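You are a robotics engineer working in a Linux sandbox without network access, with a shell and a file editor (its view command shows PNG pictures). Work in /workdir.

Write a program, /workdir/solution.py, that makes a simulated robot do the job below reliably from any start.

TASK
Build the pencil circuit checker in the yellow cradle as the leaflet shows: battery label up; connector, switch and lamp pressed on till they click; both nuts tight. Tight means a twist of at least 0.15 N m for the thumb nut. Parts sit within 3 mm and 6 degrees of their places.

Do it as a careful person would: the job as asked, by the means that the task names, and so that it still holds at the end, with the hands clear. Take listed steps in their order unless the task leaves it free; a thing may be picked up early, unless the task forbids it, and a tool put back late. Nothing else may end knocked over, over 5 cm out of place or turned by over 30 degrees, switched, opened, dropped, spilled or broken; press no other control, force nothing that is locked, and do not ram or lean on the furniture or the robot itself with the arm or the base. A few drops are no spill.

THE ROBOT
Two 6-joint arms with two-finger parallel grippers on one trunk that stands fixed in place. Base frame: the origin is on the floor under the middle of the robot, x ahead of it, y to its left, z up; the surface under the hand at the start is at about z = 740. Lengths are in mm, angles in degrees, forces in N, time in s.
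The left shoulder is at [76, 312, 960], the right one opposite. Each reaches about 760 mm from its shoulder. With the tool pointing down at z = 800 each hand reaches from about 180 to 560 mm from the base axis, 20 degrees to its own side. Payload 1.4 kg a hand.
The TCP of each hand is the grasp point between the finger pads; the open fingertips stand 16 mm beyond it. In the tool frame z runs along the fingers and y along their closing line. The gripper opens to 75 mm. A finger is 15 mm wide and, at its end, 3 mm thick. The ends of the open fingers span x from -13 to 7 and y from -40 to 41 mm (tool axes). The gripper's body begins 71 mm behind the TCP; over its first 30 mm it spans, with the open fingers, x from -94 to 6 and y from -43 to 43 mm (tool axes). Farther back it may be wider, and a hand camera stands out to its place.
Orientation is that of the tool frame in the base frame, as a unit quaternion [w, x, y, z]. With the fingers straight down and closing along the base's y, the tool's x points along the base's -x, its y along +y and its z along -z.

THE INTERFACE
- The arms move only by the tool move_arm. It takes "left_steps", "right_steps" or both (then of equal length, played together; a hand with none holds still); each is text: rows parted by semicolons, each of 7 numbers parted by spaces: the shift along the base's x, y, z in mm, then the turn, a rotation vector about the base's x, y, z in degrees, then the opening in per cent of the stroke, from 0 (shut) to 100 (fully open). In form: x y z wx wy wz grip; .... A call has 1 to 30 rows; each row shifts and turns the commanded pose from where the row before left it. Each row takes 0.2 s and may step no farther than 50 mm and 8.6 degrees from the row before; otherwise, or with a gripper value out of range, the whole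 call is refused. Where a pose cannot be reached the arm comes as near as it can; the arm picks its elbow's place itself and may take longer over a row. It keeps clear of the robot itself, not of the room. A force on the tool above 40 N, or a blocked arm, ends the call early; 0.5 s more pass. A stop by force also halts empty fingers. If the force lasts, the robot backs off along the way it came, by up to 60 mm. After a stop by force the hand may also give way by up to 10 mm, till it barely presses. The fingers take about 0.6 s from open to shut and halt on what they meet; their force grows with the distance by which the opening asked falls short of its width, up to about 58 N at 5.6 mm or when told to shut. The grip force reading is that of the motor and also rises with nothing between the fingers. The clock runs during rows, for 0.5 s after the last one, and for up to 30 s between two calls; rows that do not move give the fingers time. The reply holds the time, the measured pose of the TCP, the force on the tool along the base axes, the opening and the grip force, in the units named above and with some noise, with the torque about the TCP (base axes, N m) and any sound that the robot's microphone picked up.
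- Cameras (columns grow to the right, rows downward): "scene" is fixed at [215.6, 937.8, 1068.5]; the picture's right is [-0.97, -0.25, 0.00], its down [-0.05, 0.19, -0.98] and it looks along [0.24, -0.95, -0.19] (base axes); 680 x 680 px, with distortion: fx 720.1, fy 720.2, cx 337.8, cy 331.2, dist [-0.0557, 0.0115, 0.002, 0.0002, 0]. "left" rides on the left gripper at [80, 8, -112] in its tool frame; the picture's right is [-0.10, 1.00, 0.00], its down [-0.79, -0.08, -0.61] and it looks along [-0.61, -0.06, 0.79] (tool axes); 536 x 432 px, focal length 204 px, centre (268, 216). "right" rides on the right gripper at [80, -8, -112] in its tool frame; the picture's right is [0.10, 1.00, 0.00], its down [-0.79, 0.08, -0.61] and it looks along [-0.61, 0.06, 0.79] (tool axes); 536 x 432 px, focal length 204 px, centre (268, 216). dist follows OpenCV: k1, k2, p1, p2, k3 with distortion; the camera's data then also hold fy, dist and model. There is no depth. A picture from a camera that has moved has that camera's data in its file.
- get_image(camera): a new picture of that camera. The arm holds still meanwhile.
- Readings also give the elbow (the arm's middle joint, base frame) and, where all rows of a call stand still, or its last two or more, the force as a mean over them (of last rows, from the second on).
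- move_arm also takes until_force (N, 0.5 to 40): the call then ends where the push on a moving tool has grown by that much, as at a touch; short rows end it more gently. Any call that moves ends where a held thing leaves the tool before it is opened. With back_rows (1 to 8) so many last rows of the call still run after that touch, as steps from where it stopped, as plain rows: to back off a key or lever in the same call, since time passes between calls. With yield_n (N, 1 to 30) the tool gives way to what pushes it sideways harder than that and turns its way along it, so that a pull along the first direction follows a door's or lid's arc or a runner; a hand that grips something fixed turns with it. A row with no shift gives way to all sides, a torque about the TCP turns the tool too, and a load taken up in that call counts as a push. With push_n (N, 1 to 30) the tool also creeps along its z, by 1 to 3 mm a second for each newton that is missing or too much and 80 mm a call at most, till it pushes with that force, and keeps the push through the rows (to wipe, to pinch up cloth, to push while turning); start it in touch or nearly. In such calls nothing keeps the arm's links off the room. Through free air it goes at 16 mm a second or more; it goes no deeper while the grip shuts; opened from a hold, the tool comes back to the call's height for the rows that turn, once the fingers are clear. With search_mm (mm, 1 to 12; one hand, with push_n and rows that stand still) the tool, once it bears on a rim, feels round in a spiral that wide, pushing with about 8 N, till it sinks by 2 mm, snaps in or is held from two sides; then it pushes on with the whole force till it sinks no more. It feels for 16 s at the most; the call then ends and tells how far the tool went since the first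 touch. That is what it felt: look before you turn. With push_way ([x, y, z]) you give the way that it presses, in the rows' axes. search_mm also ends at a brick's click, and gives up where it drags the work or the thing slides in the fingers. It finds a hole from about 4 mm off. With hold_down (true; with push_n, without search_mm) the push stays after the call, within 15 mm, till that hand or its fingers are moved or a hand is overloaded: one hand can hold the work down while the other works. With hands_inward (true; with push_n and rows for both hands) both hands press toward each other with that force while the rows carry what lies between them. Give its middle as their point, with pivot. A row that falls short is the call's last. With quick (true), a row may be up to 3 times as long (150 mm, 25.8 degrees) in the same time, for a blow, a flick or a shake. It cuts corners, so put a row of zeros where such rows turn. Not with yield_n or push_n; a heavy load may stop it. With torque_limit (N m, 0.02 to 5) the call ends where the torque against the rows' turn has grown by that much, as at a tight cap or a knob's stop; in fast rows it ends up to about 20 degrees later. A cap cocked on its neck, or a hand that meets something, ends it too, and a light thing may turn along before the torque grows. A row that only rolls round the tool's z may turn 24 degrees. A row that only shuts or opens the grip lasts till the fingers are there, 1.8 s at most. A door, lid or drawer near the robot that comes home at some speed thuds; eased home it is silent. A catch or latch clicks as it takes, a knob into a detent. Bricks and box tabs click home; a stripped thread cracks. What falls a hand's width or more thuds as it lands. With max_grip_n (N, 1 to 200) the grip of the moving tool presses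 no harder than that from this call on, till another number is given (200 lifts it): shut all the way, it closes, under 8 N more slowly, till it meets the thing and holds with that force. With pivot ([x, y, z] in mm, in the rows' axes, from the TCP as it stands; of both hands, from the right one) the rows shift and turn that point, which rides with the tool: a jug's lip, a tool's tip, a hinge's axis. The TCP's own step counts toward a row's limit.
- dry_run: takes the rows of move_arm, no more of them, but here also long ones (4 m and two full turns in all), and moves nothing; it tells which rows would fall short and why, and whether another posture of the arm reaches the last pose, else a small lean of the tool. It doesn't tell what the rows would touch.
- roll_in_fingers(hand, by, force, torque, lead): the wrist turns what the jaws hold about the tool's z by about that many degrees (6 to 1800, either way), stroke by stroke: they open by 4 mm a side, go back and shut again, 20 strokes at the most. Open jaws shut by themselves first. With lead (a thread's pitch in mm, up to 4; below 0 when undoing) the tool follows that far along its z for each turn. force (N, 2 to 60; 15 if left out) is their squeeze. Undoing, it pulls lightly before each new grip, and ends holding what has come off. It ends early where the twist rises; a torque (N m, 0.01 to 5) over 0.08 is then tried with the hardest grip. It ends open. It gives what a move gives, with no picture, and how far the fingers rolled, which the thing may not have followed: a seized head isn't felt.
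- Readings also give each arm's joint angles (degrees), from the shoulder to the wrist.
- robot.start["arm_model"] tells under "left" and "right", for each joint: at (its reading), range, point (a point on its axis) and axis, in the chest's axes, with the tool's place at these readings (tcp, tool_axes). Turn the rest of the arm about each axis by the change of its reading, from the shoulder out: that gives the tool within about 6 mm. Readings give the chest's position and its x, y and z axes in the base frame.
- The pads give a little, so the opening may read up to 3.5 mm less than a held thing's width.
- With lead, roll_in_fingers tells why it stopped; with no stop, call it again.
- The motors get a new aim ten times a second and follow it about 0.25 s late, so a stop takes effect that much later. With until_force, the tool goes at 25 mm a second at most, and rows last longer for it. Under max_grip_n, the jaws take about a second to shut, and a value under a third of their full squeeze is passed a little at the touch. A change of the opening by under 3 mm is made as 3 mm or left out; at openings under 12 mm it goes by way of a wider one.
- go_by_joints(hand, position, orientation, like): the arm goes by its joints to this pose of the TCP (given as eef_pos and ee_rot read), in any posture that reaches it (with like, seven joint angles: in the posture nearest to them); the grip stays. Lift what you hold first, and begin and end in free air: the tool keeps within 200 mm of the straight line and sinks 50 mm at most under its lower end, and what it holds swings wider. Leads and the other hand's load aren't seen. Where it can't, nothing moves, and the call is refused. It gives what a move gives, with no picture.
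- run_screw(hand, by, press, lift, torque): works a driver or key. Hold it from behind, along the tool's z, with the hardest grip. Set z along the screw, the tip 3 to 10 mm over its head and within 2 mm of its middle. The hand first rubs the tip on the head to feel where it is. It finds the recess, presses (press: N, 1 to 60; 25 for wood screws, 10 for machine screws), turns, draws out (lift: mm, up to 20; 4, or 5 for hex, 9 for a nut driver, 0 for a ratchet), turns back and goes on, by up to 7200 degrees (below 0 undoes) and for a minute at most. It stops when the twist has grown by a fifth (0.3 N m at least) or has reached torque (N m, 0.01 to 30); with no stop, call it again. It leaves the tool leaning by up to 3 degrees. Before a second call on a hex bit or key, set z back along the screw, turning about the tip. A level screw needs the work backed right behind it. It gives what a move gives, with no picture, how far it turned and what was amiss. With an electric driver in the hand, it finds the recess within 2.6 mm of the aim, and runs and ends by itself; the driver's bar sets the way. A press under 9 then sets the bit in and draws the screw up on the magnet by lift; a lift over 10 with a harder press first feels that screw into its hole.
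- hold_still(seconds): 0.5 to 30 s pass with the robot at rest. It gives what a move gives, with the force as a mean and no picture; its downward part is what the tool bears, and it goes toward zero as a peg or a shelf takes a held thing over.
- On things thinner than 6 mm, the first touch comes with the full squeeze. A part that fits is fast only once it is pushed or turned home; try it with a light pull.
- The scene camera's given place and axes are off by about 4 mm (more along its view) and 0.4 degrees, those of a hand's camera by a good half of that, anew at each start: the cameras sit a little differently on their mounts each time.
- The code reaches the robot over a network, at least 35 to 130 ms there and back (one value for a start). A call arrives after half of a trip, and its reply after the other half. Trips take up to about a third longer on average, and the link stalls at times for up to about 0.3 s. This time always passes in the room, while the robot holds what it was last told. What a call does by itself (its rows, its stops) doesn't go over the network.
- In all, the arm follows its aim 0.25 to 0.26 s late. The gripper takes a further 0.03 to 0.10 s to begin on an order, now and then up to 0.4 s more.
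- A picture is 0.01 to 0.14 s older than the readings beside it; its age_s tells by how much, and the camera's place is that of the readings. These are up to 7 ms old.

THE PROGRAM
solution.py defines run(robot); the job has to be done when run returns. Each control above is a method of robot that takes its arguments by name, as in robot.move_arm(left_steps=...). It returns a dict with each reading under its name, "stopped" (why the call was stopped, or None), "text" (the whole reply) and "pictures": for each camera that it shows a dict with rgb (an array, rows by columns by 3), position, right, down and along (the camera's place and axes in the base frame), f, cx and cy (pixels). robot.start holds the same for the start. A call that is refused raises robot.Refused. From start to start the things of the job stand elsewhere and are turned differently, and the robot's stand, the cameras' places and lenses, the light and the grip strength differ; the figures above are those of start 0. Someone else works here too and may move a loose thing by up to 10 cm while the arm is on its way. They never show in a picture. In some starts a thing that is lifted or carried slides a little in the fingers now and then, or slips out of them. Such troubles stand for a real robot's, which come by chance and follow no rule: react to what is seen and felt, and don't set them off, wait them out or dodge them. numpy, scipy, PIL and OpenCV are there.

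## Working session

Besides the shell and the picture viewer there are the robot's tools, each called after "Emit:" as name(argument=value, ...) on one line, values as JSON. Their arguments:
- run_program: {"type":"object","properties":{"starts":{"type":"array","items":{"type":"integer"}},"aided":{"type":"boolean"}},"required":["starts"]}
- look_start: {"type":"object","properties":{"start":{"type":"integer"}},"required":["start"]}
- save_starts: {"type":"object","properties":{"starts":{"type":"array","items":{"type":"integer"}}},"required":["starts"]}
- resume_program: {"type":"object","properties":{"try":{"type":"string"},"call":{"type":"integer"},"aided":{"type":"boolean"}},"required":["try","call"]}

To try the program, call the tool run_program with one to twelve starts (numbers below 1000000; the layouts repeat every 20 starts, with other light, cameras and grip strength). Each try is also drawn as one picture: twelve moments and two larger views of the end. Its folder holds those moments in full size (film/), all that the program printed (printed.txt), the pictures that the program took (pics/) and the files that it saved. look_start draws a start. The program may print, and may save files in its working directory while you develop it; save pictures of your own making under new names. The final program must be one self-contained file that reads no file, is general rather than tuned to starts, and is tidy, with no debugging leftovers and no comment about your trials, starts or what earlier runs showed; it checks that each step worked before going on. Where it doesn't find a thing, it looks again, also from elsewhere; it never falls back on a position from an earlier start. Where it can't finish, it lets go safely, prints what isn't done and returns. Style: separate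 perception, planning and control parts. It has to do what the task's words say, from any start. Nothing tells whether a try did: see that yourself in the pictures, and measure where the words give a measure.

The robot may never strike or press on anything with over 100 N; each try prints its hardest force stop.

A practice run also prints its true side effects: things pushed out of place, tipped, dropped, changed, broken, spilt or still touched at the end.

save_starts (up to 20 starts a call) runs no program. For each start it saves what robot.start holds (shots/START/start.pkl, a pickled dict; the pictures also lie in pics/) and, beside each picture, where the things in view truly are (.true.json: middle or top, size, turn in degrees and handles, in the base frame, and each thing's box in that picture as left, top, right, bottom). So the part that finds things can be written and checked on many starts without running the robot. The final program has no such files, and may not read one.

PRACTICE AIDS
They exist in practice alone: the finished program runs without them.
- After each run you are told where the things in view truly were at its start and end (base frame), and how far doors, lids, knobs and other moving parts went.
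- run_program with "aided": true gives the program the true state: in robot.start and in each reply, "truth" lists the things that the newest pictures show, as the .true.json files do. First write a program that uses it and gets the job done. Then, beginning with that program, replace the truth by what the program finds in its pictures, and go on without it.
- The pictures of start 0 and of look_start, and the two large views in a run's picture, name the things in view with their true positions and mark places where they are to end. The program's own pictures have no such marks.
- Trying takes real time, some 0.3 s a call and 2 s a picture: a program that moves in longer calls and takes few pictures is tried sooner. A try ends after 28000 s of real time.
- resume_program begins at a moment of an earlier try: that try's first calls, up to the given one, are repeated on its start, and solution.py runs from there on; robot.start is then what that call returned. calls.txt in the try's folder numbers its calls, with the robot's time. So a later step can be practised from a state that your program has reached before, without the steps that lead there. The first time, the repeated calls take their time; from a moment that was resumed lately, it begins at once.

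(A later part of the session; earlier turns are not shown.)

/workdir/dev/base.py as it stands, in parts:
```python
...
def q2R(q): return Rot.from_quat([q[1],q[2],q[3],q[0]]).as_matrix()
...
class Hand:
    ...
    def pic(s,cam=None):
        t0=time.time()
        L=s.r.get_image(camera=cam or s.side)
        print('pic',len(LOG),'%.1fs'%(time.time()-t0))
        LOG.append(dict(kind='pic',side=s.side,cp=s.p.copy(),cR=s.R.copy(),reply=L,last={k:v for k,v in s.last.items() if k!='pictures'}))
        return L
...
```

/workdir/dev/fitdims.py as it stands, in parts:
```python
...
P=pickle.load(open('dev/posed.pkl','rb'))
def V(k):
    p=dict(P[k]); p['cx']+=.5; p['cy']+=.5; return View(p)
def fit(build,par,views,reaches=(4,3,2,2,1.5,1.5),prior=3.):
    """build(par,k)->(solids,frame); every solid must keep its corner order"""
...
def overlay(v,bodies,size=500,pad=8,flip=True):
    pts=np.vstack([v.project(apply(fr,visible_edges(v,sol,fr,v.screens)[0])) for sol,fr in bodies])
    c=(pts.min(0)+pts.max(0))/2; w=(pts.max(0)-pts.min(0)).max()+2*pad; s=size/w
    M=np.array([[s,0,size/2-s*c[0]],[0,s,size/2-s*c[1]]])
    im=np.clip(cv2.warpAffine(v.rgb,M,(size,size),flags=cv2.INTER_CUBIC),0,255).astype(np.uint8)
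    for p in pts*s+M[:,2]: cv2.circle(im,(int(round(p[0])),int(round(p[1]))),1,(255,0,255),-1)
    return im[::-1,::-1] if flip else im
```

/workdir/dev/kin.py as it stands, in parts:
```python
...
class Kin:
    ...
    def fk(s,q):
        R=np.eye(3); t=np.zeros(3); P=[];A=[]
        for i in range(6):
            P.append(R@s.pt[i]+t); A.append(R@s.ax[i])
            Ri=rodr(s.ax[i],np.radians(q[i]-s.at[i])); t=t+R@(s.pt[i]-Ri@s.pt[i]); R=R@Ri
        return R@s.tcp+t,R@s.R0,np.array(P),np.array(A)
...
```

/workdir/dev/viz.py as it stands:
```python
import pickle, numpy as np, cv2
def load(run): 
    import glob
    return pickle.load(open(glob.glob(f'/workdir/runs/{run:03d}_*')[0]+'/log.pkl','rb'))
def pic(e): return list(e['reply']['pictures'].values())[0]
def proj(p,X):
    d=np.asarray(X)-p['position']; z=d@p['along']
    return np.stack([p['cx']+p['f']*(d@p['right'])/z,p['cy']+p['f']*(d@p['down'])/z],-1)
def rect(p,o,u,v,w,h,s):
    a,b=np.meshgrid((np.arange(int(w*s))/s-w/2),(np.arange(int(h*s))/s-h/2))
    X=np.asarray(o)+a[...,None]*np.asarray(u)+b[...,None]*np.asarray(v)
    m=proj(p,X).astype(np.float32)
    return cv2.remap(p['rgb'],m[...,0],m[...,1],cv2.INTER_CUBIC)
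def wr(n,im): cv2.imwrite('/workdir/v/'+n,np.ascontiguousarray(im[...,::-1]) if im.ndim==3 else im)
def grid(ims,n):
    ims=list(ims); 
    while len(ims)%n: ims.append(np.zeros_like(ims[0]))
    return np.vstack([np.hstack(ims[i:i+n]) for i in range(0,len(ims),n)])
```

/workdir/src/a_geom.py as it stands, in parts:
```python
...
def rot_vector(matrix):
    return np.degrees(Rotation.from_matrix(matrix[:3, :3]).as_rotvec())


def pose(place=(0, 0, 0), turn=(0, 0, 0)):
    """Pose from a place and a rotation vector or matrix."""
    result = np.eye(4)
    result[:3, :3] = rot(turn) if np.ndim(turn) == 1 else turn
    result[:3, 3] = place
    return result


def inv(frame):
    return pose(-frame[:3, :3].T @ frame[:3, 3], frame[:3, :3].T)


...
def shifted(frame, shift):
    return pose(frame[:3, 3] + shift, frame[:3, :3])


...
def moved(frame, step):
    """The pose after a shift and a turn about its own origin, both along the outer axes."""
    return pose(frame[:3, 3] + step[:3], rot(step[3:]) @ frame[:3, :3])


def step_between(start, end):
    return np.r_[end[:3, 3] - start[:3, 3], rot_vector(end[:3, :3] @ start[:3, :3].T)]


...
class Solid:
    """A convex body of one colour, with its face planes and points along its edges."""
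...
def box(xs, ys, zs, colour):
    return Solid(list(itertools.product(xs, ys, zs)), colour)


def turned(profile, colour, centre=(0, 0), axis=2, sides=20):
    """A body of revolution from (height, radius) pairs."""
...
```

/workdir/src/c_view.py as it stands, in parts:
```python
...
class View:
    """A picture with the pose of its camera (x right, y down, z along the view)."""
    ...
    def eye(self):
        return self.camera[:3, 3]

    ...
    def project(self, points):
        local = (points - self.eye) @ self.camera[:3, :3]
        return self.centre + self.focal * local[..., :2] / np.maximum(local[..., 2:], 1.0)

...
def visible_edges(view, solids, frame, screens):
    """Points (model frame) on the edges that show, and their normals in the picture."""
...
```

View /workdir/v/a.png

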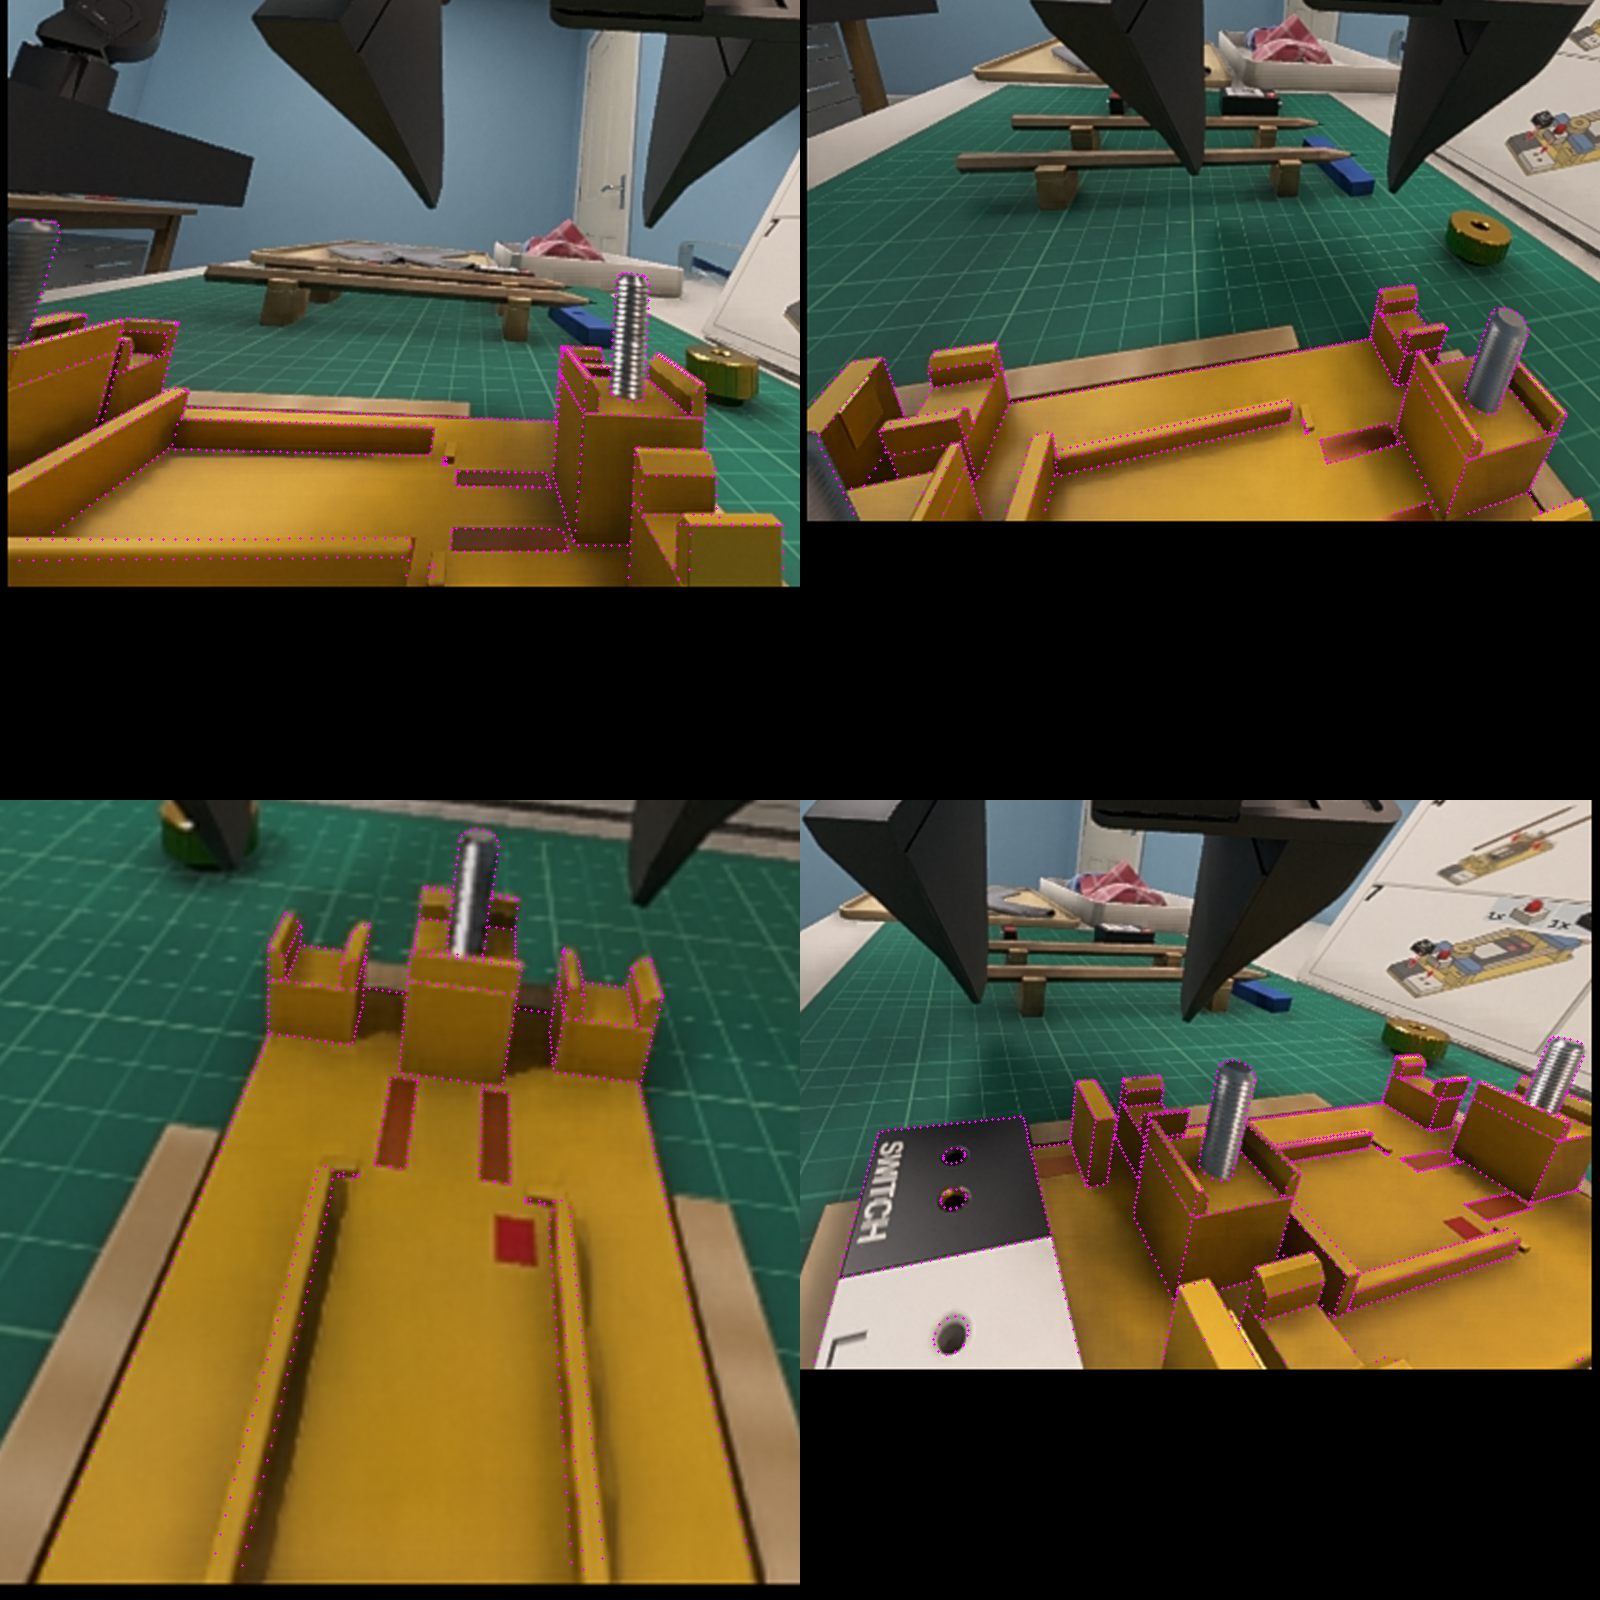

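```bash
cd /workdir && cat > dev/f2.py <<'E'
exec(open('dev/fitdims.py').read())
out=[]
def run(name,f,par,keys,show,reaches=(4,3,2,2,1.5,1.5)):
    def build(p,k):
        g=type('P',(),p); r=k[0]
        return f(g),pose((p[f'x{r}'],p[f'y{r}'],0),(0,0,p.get(f'a{r}',0)))
    views={k:V(k) for k in keys}; print(name); par=fit(build,par,views,reaches,prior=1.)
    out.extend(overlay(views[k],[build(par,k)],330) for k in show)
run('battery',lambda g:[box((-g.l,g.l),(-g.w,g.w),(0,g.h),'k'),box((g.l0,g.l1),(-g.lw,g.lw),(g.h,g.h+.05),'w'),box((g.r0,g.r1),(g.ry0,g.ry1),(g.h,g.h+.05),'r'),turned([(g.l,2.9),(g.t,2.9)],'s',(-6.35,g.h/2),0,10),turned([(g.l,4),(g.t,4)],'s',(6.35,g.h/2),0,10)],
    dict(l=23,w=13.2,h=17.5,l0=-20,l1=11,lw=12,r0=13,r1=22.5,ry0=-12.5,ry1=-3,t=26,x4=47.5,y4=255,a4=0),[(4,44),(4,46),(4,52),(4,58),(4,48)],[(4,44),(4,52)])
run('conn',lambda g:[box((-g.l,g.l),(-g.w,g.w),(0,g.h),'k'),box((-g.r1,g.r1),(g.ry0,g.ry1),(g.h,g.h+.05),'r'),turned([(-g.l,4),(-g.t,4)],'s',(-6.35,g.zc),0,10),turned([(-g.l,2.9),(-g.t,2.9)],'s',(6.35,g.zc),0,10)],
    dict(l=4,w=13,h=14,r1=3.8,ry0=-12.7,ry1=-3.5,t=6,zc=8,x4=-49.5,y4=255,a4=0),[(4,46),(4,48),(4,50)],[(4,46),(4,48),(4,50)])
run('nut',lambda g:[turned([(g.z0,g.r),(g.h,g.r)],'b'),turned([(0,g.rb),(g.z0,g.rb)],'b'),turned([(g.h,g.rh),(g.h+.05,g.rh)],'k',sides=12)],
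    dict(z0=4,r=11,h=14,rb=6,rh=3.2,x4=-13,y4=-129,x5=108,y5=62),[(4,31),(5,36),(5,24),(5,20),(5,28)],[(5,20),(5,28),(5,36)])
pins=lambda g:[turned([(0,.7),(1.2,g.rp),(g.z0,g.rp)],'b',(s*g.px,0),sides=10) for s in (1,-1)]
run('lamp',lambda g:[box((-g.l,g.l),(-g.w,g.w),(g.z0,g.h),'w'),turned([(g.h,g.r),(g.t-2,g.r),(g.t-.6,g.r-1),(g.t,g.r-2.5)],'r',sides=12)]+pins(g),
    dict(l=10,w=8,z0=8,h=20,r=4.5,t=31,rp=1.5,px=5,x4=-89,y4=-320,a4=57,x5=113,y5=-293,a5=75),[(4,27),(4,29),(5,44)],[(4,29),(5,44)])
run('switch',lambda g:[box((-g.l,g.l),(-g.w,g.w),(g.z0,g.h),'w'),turned([(g.h,g.r),(g.t,g.r)],'r',sides=12),turned([(g.t,g.r2),(g.t2,g.r2)],'r',sides=12)]+pins(g),
    dict(l=10,w=8,z0=8,h=20,r=4.5,t=22,r2=3.2,t2=26,rp=1.5,px=5,x4=-109,y4=-224,a4=-179,x5=35,y5=-259.5,a5=-112),[(4,27),(4,29),(5,48),(5,52)],[(4,27),(5,48)],(8,6,4,3,2,2,1.5))
run('bar',lambda g:[box((-g.l,g.l),(-g.w,g.w),(0,g.h),'w'),turned([(g.h,g.rh),(g.h+.05,g.rh)],'k',sides=12)],
    dict(l=31,w=7,h=9,rh=3.5,x4=139,y4=-114,a4=-88,x5=86,y5=-113,a5=-148),[(4,33),(5,36),(5,32)],[(4,33)])
def rests(g):
    S=[]
    for y in (0,50):
        S+=[turned([(-g.l,g.r),(g.c,g.r),(g.l,.3)],'w',(y,g.z),0,6)]
        for x in (g.ra,g.rb): S+=[box((x-g.rl,x+g.rl),(y-g.rw,y+g.rw),(0,14),'w')]+[box((x-g.rl,x+g.rl),(y+s*g.ri,y+s*g.rw),(14,g.rh),'w') for s in (1,-1)]
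    return S
run('pencil',rests,dict(l=86,r=4.04,c=70,z=17.5,ra=-55,rb=50,rl=5,rw=9,ri=4.5,rh=18,x4=-2,y4=125,a4=0),[(4,58),(4,21),(4,23),(4,48),(4,52),(4,46),(4,44)],[(4,58),(4,46)],(8,6,4,3,2,2,1.5))
wr('a.png',grid(out,5))
E
time python3 dev/f2.py
```

```text
battery
l=22.30 w=12.29 h=17.45 l0=-18.16 l1=10.81 lw=11.47 r0=10.82 r1=21.67 ry0=-11.74 ry1=-2.83 t=25.91 x4=47.99 y4=255.07 a4=0.26
rms [0.26 0.3  0.28 0.25 0.3 ]
conn
l=4.31 w=12.24 h=13.69 r1=4.04 ry0=-12.08 ry1=-3.08 t=5.26 zc=7.97? x4=-49.87 y4=255.39 a4=0.01?
rms [0.29 0.26 0.3 ]
nut
z0=4.19 r=11.09 h=13.71 rb=6.53 rh=3.11 x4=-12.86 y4=-129.05 x5=108.26 y5=62.16
rms [0.22 0.24 0.27 0.26 0.24]
lamp
l=9.80 w=7.82 z0=7.43 h=19.65 r=5.01 t=31.07 rp=1.50 px=4.94 x4=-89.07 y4=-319.59 a4=56.79? x5=113.40 y5=-292.76 a5=74.54
rms [0.26 0.25 0.28]
switch
l=9.61 w=7.68 z0=7.88 h=20.30 r=5.10 t=21.20 r2=3.16 t2=25.78 rp=1.63 px=4.93 x4=-109.08 y4=-224.03 a4=-179.11? x5=35.49 y5=-259.70 a5=-112.38?
rms [0.2  0.22 0.36 0.37]
bar
l=30.85 w=6.93 h=8.66 rh=3.56 x4=139.17 y4=-114.01 a4=-87.88 x5=86.38 y5=-113.24 a5=-148.13
rms [0.17 0.17 0.16]
pencil
l=85.33 r=4.17 c=69.49? z=17.52 ra=-52.50 rb=47.86 rl=5.03 rw=10.05 ri=5.21 rh=18.00 x4=-2.43 y4=125.01 a4=-0.02
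rms [0.28 0.23 0.23 0.26 0.29 0.28 0.27]
real	0m2.153s
user	0m2.277s
sys	0m0.084s
```

View /workdir/v/a.png

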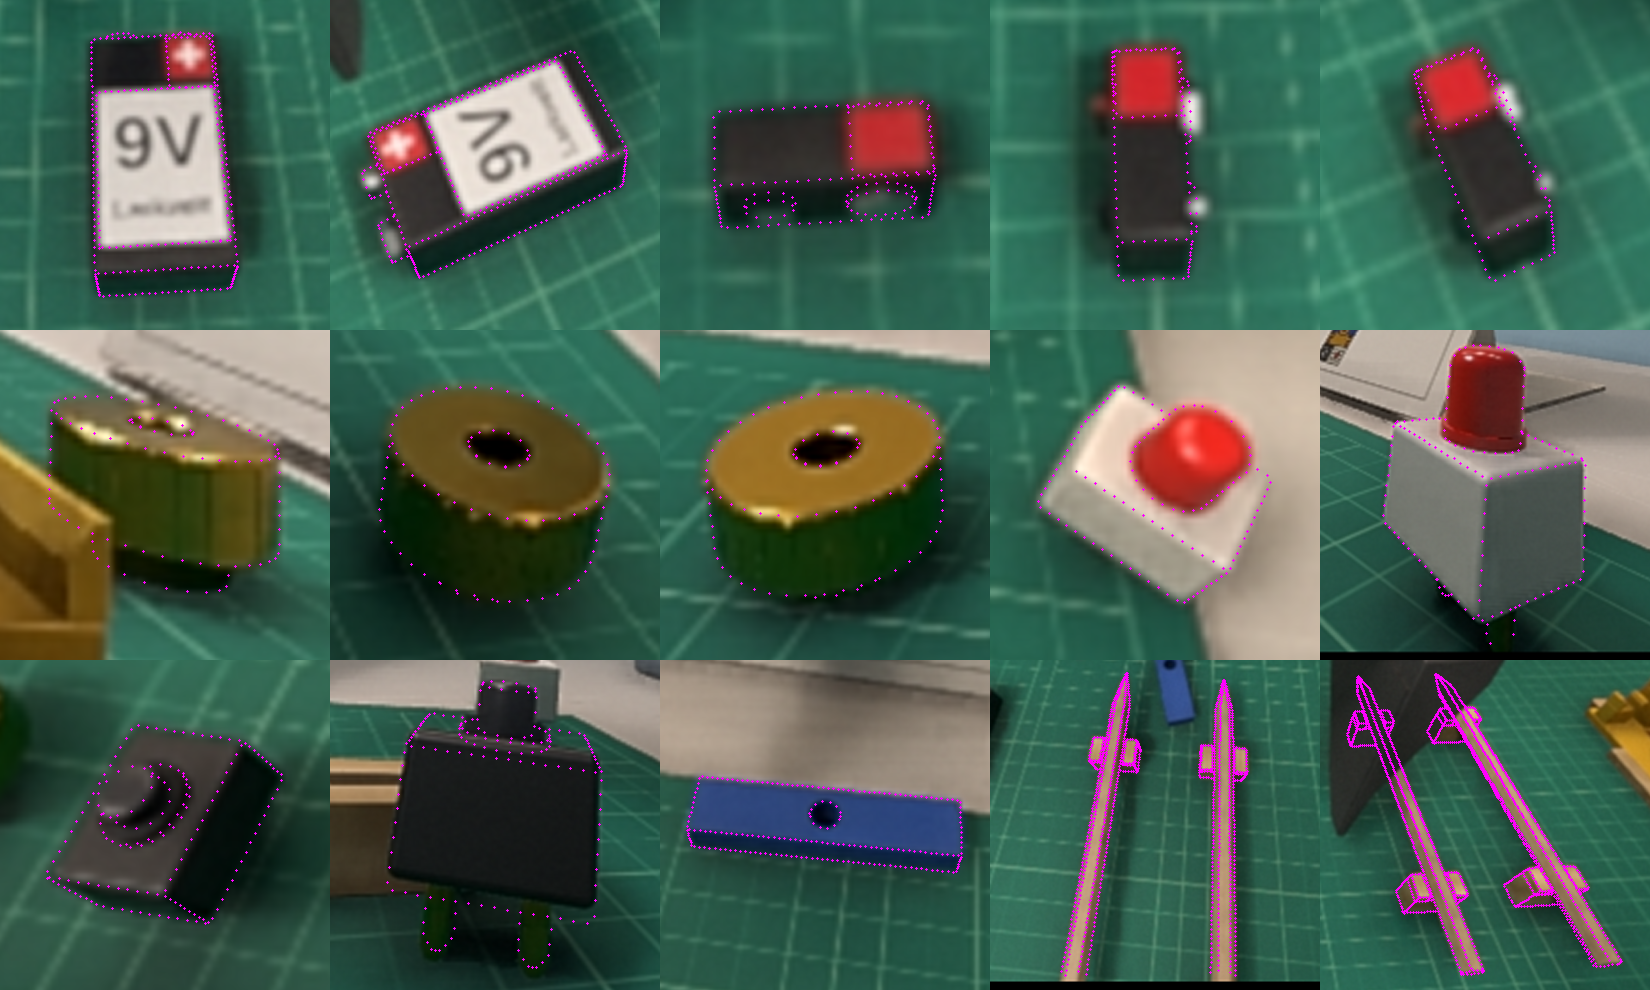

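```bash
cd /workdir && cat > dev/f3.py <<'E'
exec(open('dev/fitdims.py').read())
from base import q2R
M={}
for side in ('left','right'):
    Ts=[]
    for s in range(20):
        d=pickle.load(open(f'shots/{s}/start.pkl','rb')); v=View(d['pictures'][side])
        Ts.append(inv(pose(d[side+'_eef_pos'],q2R(d[side+'_ee_rot'])))@v.told)
    st=np.array([step_between(Ts[0],T) for T in Ts]); M[side]=moved(Ts[0],st.mean(0)); print(side,st.std(0)); print(np.array2string(M[side],precision=4),rot_vector(M[side]))
views={}; W={}; own={}
for s in range(20):
    d=pickle.load(open(f'shots/{s}/start.pkl','rb'))
    for side in M: views[s,side]=View(d['pictures'][side],M[side]); W[s,side]=d[side+'_gripper_width']; own[s,side]=f'{s}{side[0]}'
for k,w,o in (((4,60),0,'13l'),((4,46),75,'13l'),((4,31),75,'13r'),((5,69),26,'11r'),((5,60),0,'11r'),((5,24),75,'11r')):
    p=dict(P[k]); p['cx']+=.5; p['cy']+=.5; views[k]=View(p,M['left' if o[-1]=='l' else 'right']); W[k]=w; own[k]=o
def fingers(p,k):
    g=type('P',(),p); S=[]
    for s in (1,-1):
        h=W[k]/2
        S.append(Solid([(g.xa,s*(h+g.y0),g.zt),(g.xb,s*(h+g.y0),g.zt2),(g.xa,s*(h+g.t),g.zt),(g.xb,s*(h+g.t),g.zt2),(g.xa2,s*(h+g.y1),-20),(g.xa2,s*(h+g.t2),-20),(g.xb2,s*(h+g.y1),-20),(g.xb2,s*(h+g.t3),-20)],'k'))
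    o=own[k]
    return S,pose([p['x'+o],p['y'+o],p['z'+o]])
fingers.key=lambda k:k
top=[([box((-100,20),(-80,80),(-60,-17),'k')],pose())]
for v in views.values(): v.screens=top
import cv2
def coarse(k,par):
    v=views[k]; S,fr=fingers(par,k); pts,n=visible_edges(v,S,fr,top)
    I=cv2.GaussianBlur(np.log(v.rgb.mean(2)+20),(0,0),1); gx,gy=cv2.Sobel(I,-1,1,0),cv2.Sobel(I,-1,0,1); best=(0,)
    for d in itertools.product(np.arange(-7,7.1,.7),np.arange(-7,7.1,.7),(-6,-3,0,3,6)):
        t=v.camera[:3,:3]@d; px=np.round(v.project(pts+t)).astype(int); sc=np.sqrt(abs(gx[px[:,1],px[:,0]]*n[:,0]+gy[px[:,1],px[:,0]]*n[:,1])).sum()
        if sc>best[0]: best=(sc,t)
    return best[1]
shape=dict(xa=6,xb=-8,zt=16,zt2=16,y0=0,t=3,xa2=6,y1=0,t2=14,xb2=-32,t3=5)
offs={}
import io,contextlib
def single(k,reaches):
    o=own[k]; b=lambda p,k:fingers({**shape,**p},k); b.key=lambda k:k
    with contextlib.redirect_stdout(io.StringIO()): offs.update(fit(b,{a+o:offs[a+o] for a in 'xyz'},{j:views[j] for j in views if own[j]==o},reaches))
ks=[k for k in views if isinstance(k[1],str)]
for k in ks:
    t=coarse(k,{**shape,**{a+own[k]:0 for a in 'xyz'}}); offs.update({a+own[k]:t[i] for i,a in enumerate('xyz')})
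for it in range(4):
    m={a:np.mean([offs[a+own[k]] for k in ks]) for a in 'xz'}
    for n in offs: offs[n]-=m.get(n[0],0)
    for n in shape: shape[n]+=m.get(n[0],0)
    b=lambda p,k:fingers({**offs,**p},k); b.key=lambda k:k
    with contextlib.redirect_stdout(io.StringIO()): shape=fit(b,shape,views,(4,3) if it==0 else (2,1.5),prior=.5)
    for k in ks: single(k,(3,2,1.5))
    print({n:round(float(x),2) for n,x in shape.items()})
O=np.array([[offs[a+own[k]] for a in 'xyz'] for k in ks]); print(O.mean(0),O.std(0)); print({o:np.array([offs[a+o] for a in 'xyz']) for o in ('13l','13r','11r','11l')})
wr('a.png',grid([overlay(views[k],[fingers({**shape,**offs},k)],500) for k in ((4,60),(5,69),(4,46))],3))
E
time python3 dev/f3.py
```

```text
left [0.42 0.48 0.13 0.05 0.07 0.06]
[[  -0.0972   -0.7873   -0.6089   79.5164]
 [   0.9953   -0.0771   -0.0593    7.8722]
 [  -0.0003   -0.6117    0.7911 -112.5961]
 [   0.        0.        0.        1.    ]] [-28.44 -31.33  91.76]
right [0.2  0.21 0.13 0.06 0.06 0.06]
[[   0.0973   -0.7871   -0.6091   79.5356]
 [   0.9953    0.077     0.0595   -7.8168]
 [   0.0001   -0.612     0.7908 -112.2339]
 [   0.        0.        0.        1.    ]] [-30.56 -27.72  81.11]
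{'xa': 5.09, 'xb': -8.91, 'zt': 15.85, 'zt2': 14.74, 'y0': 0.23, 't': 3.09, 'xa2': 3.86, 'y1': -0.47, 't2': 12.92, 'xb2': -32.95, 't3': 5.0}
{'xa': 5.33, 'xb': -8.79, 'zt': 15.73, 'zt2': 14.62, 'y0': 0.26, 't': 3.03, 'xa2': 3.63, 'y1': -0.23, 't2': 12.38, 'xb2': -32.84, 't3': 5.0}
{'xa': 5.47, 'xb': -8.78, 'zt': 15.57, 'zt2': 14.62, 'y0': 0.25, 't': 2.97, 'xa2': 3.54, 'y1': 0.19, 't2': 11.97, 'xb2': -32.82, 't3': 5.0}
{'xa': 5.57, 'xb': -8.77, 'zt': 15.42, 'zt2': 14.66, 'y0': 0.23, 't': 2.94, 'xa2': 3.58, 'y1': 0.67, 't2': 11.65, 'xb2': -32.81, 't3': 5.0}
[ 0.01 -0.36 -0.02] [2.01 1.26 2.09]
{'13l': array([ 1.38,  0.85, -0.88]), '13r': array([ 1.88, -0.04,  0.65]), '11r': array([ 1.89, -1.11,  0.2 ]), '11l': array([ 0.18, -1.55,  1.72])}
real	0m5.880s
user	0m5.739s
sys	0m0.296s
```

View /workdir/v/a.png

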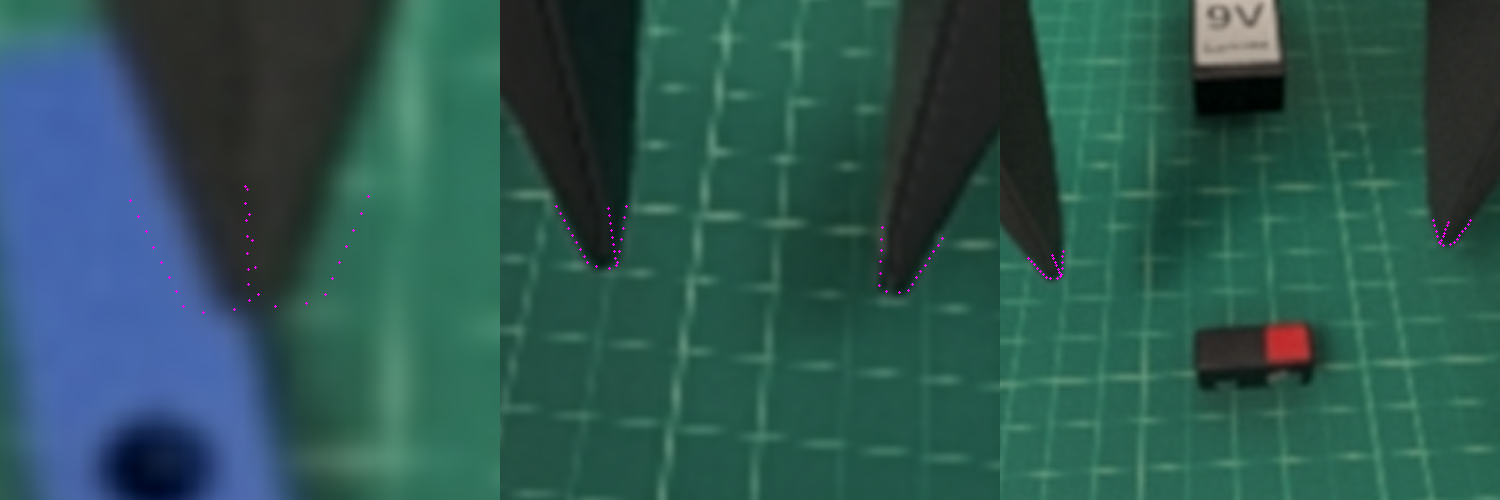

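```bash
cd /workdir && python3 - <<'E'
s=open('dev/f3.py').read()
s=s.replace("h=W[k]/2\n","h=W[k]/2*(1+g.k/50)\n").replace(",-20)",",-55)").replace("""'k'))
    o=own""","""'k',1.5))
        q=S[-1]
        if hasattr(q,'points'):
            m=q.points[:,2]>np.where(q.points[:,0]>0,-52,-15); q.points,q.ways,q.side_a,q.side_b,q.sharp=q.points[m],q.ways[m],q.side_a[m],q.side_b[m],q.sharp[m]&False
    o=own""").replace("top=[([box((-100,20),(-80,80),(-60,-17),'k')],pose())]","top=[]").replace("shape=dict(xa=6,xb=-8,zt=16,zt2=16,y0=0,t=3,xa2=6,y1=0,t2=14,xb2=-32,t3=5)","shape=dict(xa=5.5,xb=-8,zt=15.5,zt2=15.5,y0=-.5,t=2,xa2=6,y1=0,t2=19,xb2=-50,t3=5,k=1)").replace("range(4):","range(8):")
open('dev/f3.py','w').write(s)
E
time python3 dev/f3.py | tail -5
```

```text
{'xa': 5.38, 'xb': -7.06, 'zt': 15.73, 'zt2': 15.67, 'y0': 0.05, 't': 1.71, 'xa2': 6.64, 'y1': -1.35, 't2': 19.66, 'xb2': -52.87, 't3': 5.0, 'k': 0.59}
{'xa': 5.43, 'xb': -6.96, 'zt': 15.65, 'zt2': 15.63, 'y0': 0.04, 't': 1.68, 'xa2': 6.68, 'y1': -1.31, 't2': 19.73, 'xb2': -53.1, 't3': 5.0, 'k': 0.58}
{'xa': 5.48, 'xb': -6.89, 'zt': 15.56, 'zt2': 15.58, 'y0': 0.02, 't': 1.64, 'xa2': 6.75, 'y1': -1.27, 't2': 19.79, 'xb2': -53.32, 't3': 5.0, 'k': 0.58}
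[ 0.02 -0.24  0.01] [2.01 1.22 2.03]
{'13l': array([ 1.39,  1.04, -0.92]), '13r': array([1.87, 0.01, 0.8 ]), '11r': array([ 1.69, -1.08,  0.55]), '11l': array([ 0.28, -1.37,  2.13])}
real	0m9.156s
user	0m9.048s
sys	0m0.308s
```

View /workdir/v/a.png

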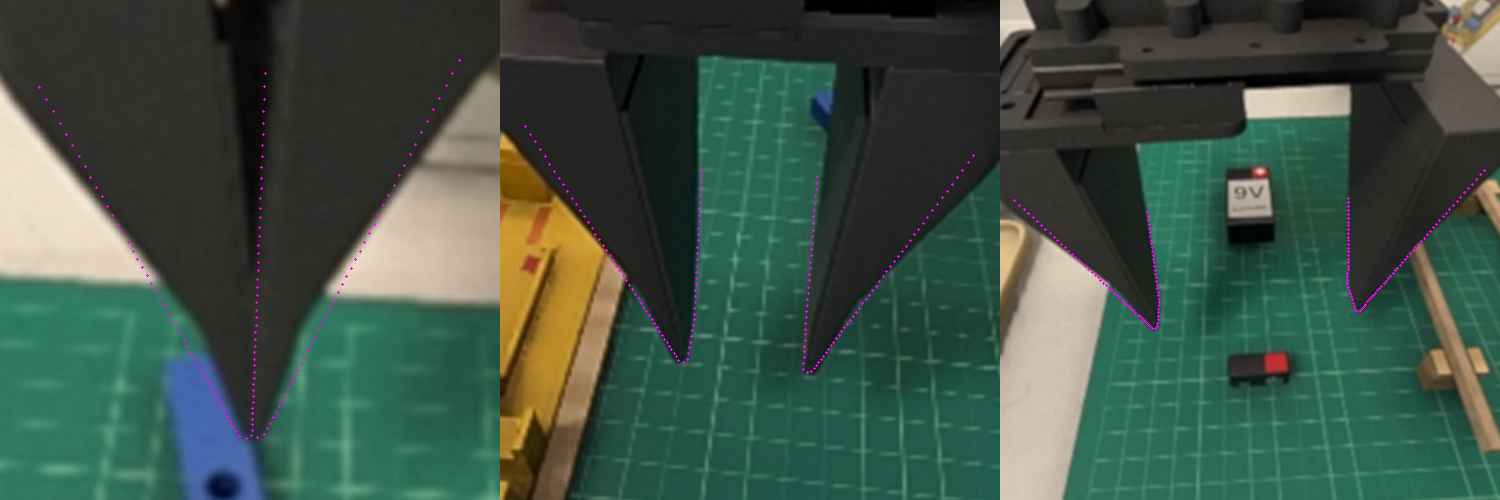

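```bash
cd /workdir && python3 - <<'E'
s=open('dev/f3.py').read()
a=s.index("        S.append(Solid("); b=s.index("    o=own[k]\n    return")
s=s[:a]+'''        lv=[(g.zt,g.xa,g.xb,g.y0,g.t,g.t),(0,g.xa1,g.xb1,g.y0,g.t1,3),(-15,g.xa2,g.xb2,g.y1,g.t2,4),(-30,g.xa3,g.xb3,g.y2,g.t3,5),(-58,g.xa4,-75,g.y2,g.t4,6)]
        for a,b in zip(lv,lv[1:]):
            q=Solid([(x,s*(h+y),z) for z,xa,xb,y0,ta,tb in (a,b) for x,y in ((xa,y0),(xa,ta),(xb,y0),(xb,tb))],'k',1.5); S.append(q)
            if hasattr(q,'points'):
                m=((abs(q.ways[:,2])>.01)|(q.points[:,2]>10))&((q.points[:,0]>0)|(q.points[:,2]>-30)); q.points,q.ways,q.side_a,q.side_b,q.sharp=q.points[m],q.ways[m],q.side_a[m],q.side_b[m],q.sharp[m]&False
'''+s[b:]
a=s.index("shape=dict("); b=s.index("offs={}")
s=s[:a]+"shape=dict(zt=15.6,xa=5.5,xb=-7,y0=0,t=1.7,xa1=6,xb1=-17,t1=4.5,xa2=6,xb2=-27,y1=0,t2=8,xa3=6,xb3=-40,y2=0,t3=14,xa4=6,t4=23,k=0)\n"+s[b:]
open('dev/f3.py','w').write(s)
E
python3 dev/f3.py | tail -4
cat > dev/f4.py <<'E'
exec(open('dev/fitdims.py').read())
from base import q2R
from kin import Kin
M={s:pose((79.5,g*7.8,-112.3),Rotation.from_matrix([[-g*.0973,-.7872,-.609],[.9953,-g*.077,-g*.0594],[0,-.6118,.791]]).as_matrix()) for s,g in (('left',1),('right',-1))}
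for run,st,board in ((4,13,(325,55,752)),(5,11,(425,-45,752))):
  L=load(run); d=pickle.load(open(f'shots/{st}/start.pkl','rb'))
  for side in ('right','left'):
    k=Kin(d,side); A=[];Y=[]; fr=[]
    for i,e in enumerate(L):
        if (run,i) not in P or side not in e['reply']['pictures'] or (run,i)==(5,8): continue
        last=[x for x in L[:i] if x['kind']=='move'][-1]['reply']
        q=np.array(last[side+'_joint angles'])[k.idx]
        told=View(pic(e)).told@inv(M[side]); p,R,Pj,Aj=k.fk(q)
        rd=pose(last[side+'_eef_pos'],q2R(last[side+'_ee_rot']))
        fr.append(np.r_[step_between(pose(p,R),rd),step_between(rd,told)])
        true=shifted(V((run,i)).camera,board)@inv(M[side])
        J=np.r_[np.cross(Aj,p-Pj).T*np.pi/180,Aj.T]
        grav=[sum(m*np.cross(c-Pj[j],[0,0,-1])@Aj[j] for n,c,m in ((1,Pj[2],1.),(2,Pj[3],.6),(5,Pj[5],1.)) if n>=j)/500 for j in range(6)]
        B=np.eye(6); B[:3,3:]=np.cross(np.eye(3),p-Pj[0]).T*np.pi/180
        C=np.zeros((6,6)); C[:3,:3]=R; C[3:,3:]=R
        A.append(np.c_[J,J*grav,B,C]); Y.append(step_between(told,true))
    if len(A)<6: continue
    fr=np.array(fr); print(run,side,len(A),'fk vs read, read vs told',fr.mean(0),fr.std(0))
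    A=np.array(A);Y=np.array(Y); w=1/np.array([.7,.7,.7,.15,.15,.15])
    for name,pr in (('joints+mount',[3]*6+[.01]*6+[1,1,.01,.01,.01,.01]+[2,2,2,.3,.3,.3]),('+sag',[3]*6+[1]*6+[1,1,.01,.01,.01,.01]+[2,2,2,.3,.3,.3]),('all',[3]*6+[1]*6+[5,5,5,1,1,1]+[2,2,2,2,2,2])):
        a=(A*w[:,None]).reshape(-1,24); x=np.linalg.solve(a.T@a+np.diag(1/np.array(pr)**2),a.T@(Y*w).ravel())
        print('  ',name,'res',(Y-A@x).std(0),'\n      ',x)
E
python3 dev/f4.py
```

```text
{'zt': 12.44, 'xa': 7.35, 'xb': -3.43, 'y0': -0.65, 't': 1.87, 'xa1': 7.72, 'xb1': -14.77, 't1': 3.81, 'xa2': 8.0, 'xb2': -27.69, 'y1': 0.11, 't2': 6.3, 'xa3': 8.05, 'xb3': -40.43, 'y2': 0.86, 't3': 12.54, 'xa4': 8.34, 't4': 23.74, 'k': 0.2}
{'zt': 12.39, 'xa': 7.38, 'xb': -3.4, 'y0': -0.67, 't': 1.84, 'xa1': 7.72, 'xb1': -14.7, 't1': 3.81, 'xa2': 8.0, 'xb2': -27.73, 'y1': 0.11, 't2': 6.3, 'xa3': 8.08, 'xb3': -40.5, 'y2': 0.88, 't3': 12.51, 'xa4': 8.3, 't4': 23.78, 'k': 0.21}
[-0.   -0.26  0.  ] [1.95 1.21 2.  ]
{'13l': array([ 1.17,  1.19, -1.04]), '13r': array([ 1.72, -0.18,  0.73]), '11r': array([ 1.74, -1.19,  0.59]), '11l': array([ 0.02, -1.21,  1.86])}
4 right 10 fk vs read, read vs told [-0.18 -0.41 -0.25 -0.02  0.01 -0.    0.24  0.03  0.08  0.02 -0.06 -0.03] [0.25 0.2  0.19 0.07 0.07 0.05 0.14 0.18 0.09 0.06 0.04 0.05]
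   joints+mount res [0.51 0.85 1.25 0.25 0.17 0.09] 
       [ 0.37  0.42  0.24 -1.89  0.53 -2.54  0.    0.01  0.   -0.   -0.    0.   -3.4   0.88  0.   -0.   -0.01  0.   -1.06  0.04 -2.49 -0.15 -0.39 -0.03]
   +sag res [0.48 0.69 1.3  0.2  0.1  0.09] 
       [ 0.34 -0.45 -0.16 -1.97  0.54 -2.57  0.    0.25  1.24 -0.04 -0.01  0.   -2.97  1.9   0.   -0.   -0.01  0.   -1.37 -0.1  -1.41 -0.14 -0.35 -0.02]
   all res [0.27 0.21 0.29 0.05 0.03 0.09] 
       [-0.07  0.38 -0.15 -1.55 -0.28 -2.34  0.    0.18  0.3  -0.03 -0.    0.   -5.63  2.47 -0.11 -0.16 -0.95 -0.01 -1.66 -0.48  0.01  0.03 -0.31 -0.67]
4 left 9 fk vs read, read vs told [-0.01 -0.34 -0.14 -0.01  0.   -0.03  0.51 -0.49  0.41  0.01 -0.05 -0.01] [0.11 0.24 0.13 0.07 0.07 0.04 0.13 0.13 0.07 0.05 0.04 0.03]
   joints+mount res [0.42 0.91 0.69 0.15 0.07 0.08] 
       [-0.27  0.43 -0.49  1.2  -0.44  1.94  0.    0.    0.    0.    0.    0.    3.34  2.08 -0.    0.   -0.    0.   -1.12 -0.81  1.76 -0.16 -0.26 -0.01]
   +sag res [0.39 0.77 0.68 0.13 0.07 0.09] 
       [-0.35  0.14 -1.02  1.34 -0.37  1.87  0.    0.09  0.87  0.05  0.01  0.    3.47  1.67 -0.    0.   -0.    0.   -1.44 -1.21  2.56 -0.08 -0.32  0.  ]
   all res [0.14 0.3  0.22 0.02 0.02 0.08] 
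       [-0.01  0.32 -0.2   1.24 -0.63  1.86  0.    0.08  0.19  0.    0.    0.    5.33  3.1  -2.33  0.15 -0.5   0.   -1.73 -0.64  0.34 -0.11 -0.35 -0.34]
5 right 47 fk vs read, read vs told [-0.05 -0.04 -0.2  -0.   -0.   -0.01 -0.11 -0.2  -0.18 -0.02  0.11 -0.08] [0.24 0.22 0.25 0.04 0.07 0.05 0.29 0.14 0.15 0.04 0.05 0.05]
   joints+mount res [0.52 0.9  0.63 0.21 0.13 0.18] 
       [ 1.26 -0.3   0.95 -0.63  3.44  0.42  0.    0.    0.    0.    0.    0.    3.34  0.63  0.   -0.01 -0.01  0.   -1.87  0.95 -1.38 -0.37  0.03 -0.01]
   +sag res [0.47 0.83 0.59 0.19 0.12 0.19] 
       [ 1.25 -0.45  0.42 -0.78  3.37  0.41  0.   -0.02  1.05  1.44  0.3   0.    3.81  0.89  0.   -0.01 -0.01  0.   -1.71  0.7  -1.02 -0.28  0.07 -0.01]
   all res [0.43 0.85 0.38 0.06 0.07 0.13] 
       [ 0.95  1.1   0.32 -0.55  2.8   0.51  0.   -0.01  0.43  1.6   1.17  0.    2.6   1.2  -0.16  0.07 -1.36  0.11 -2.11  0.62 -0.82 -0.21  0.04 -0.24]
```

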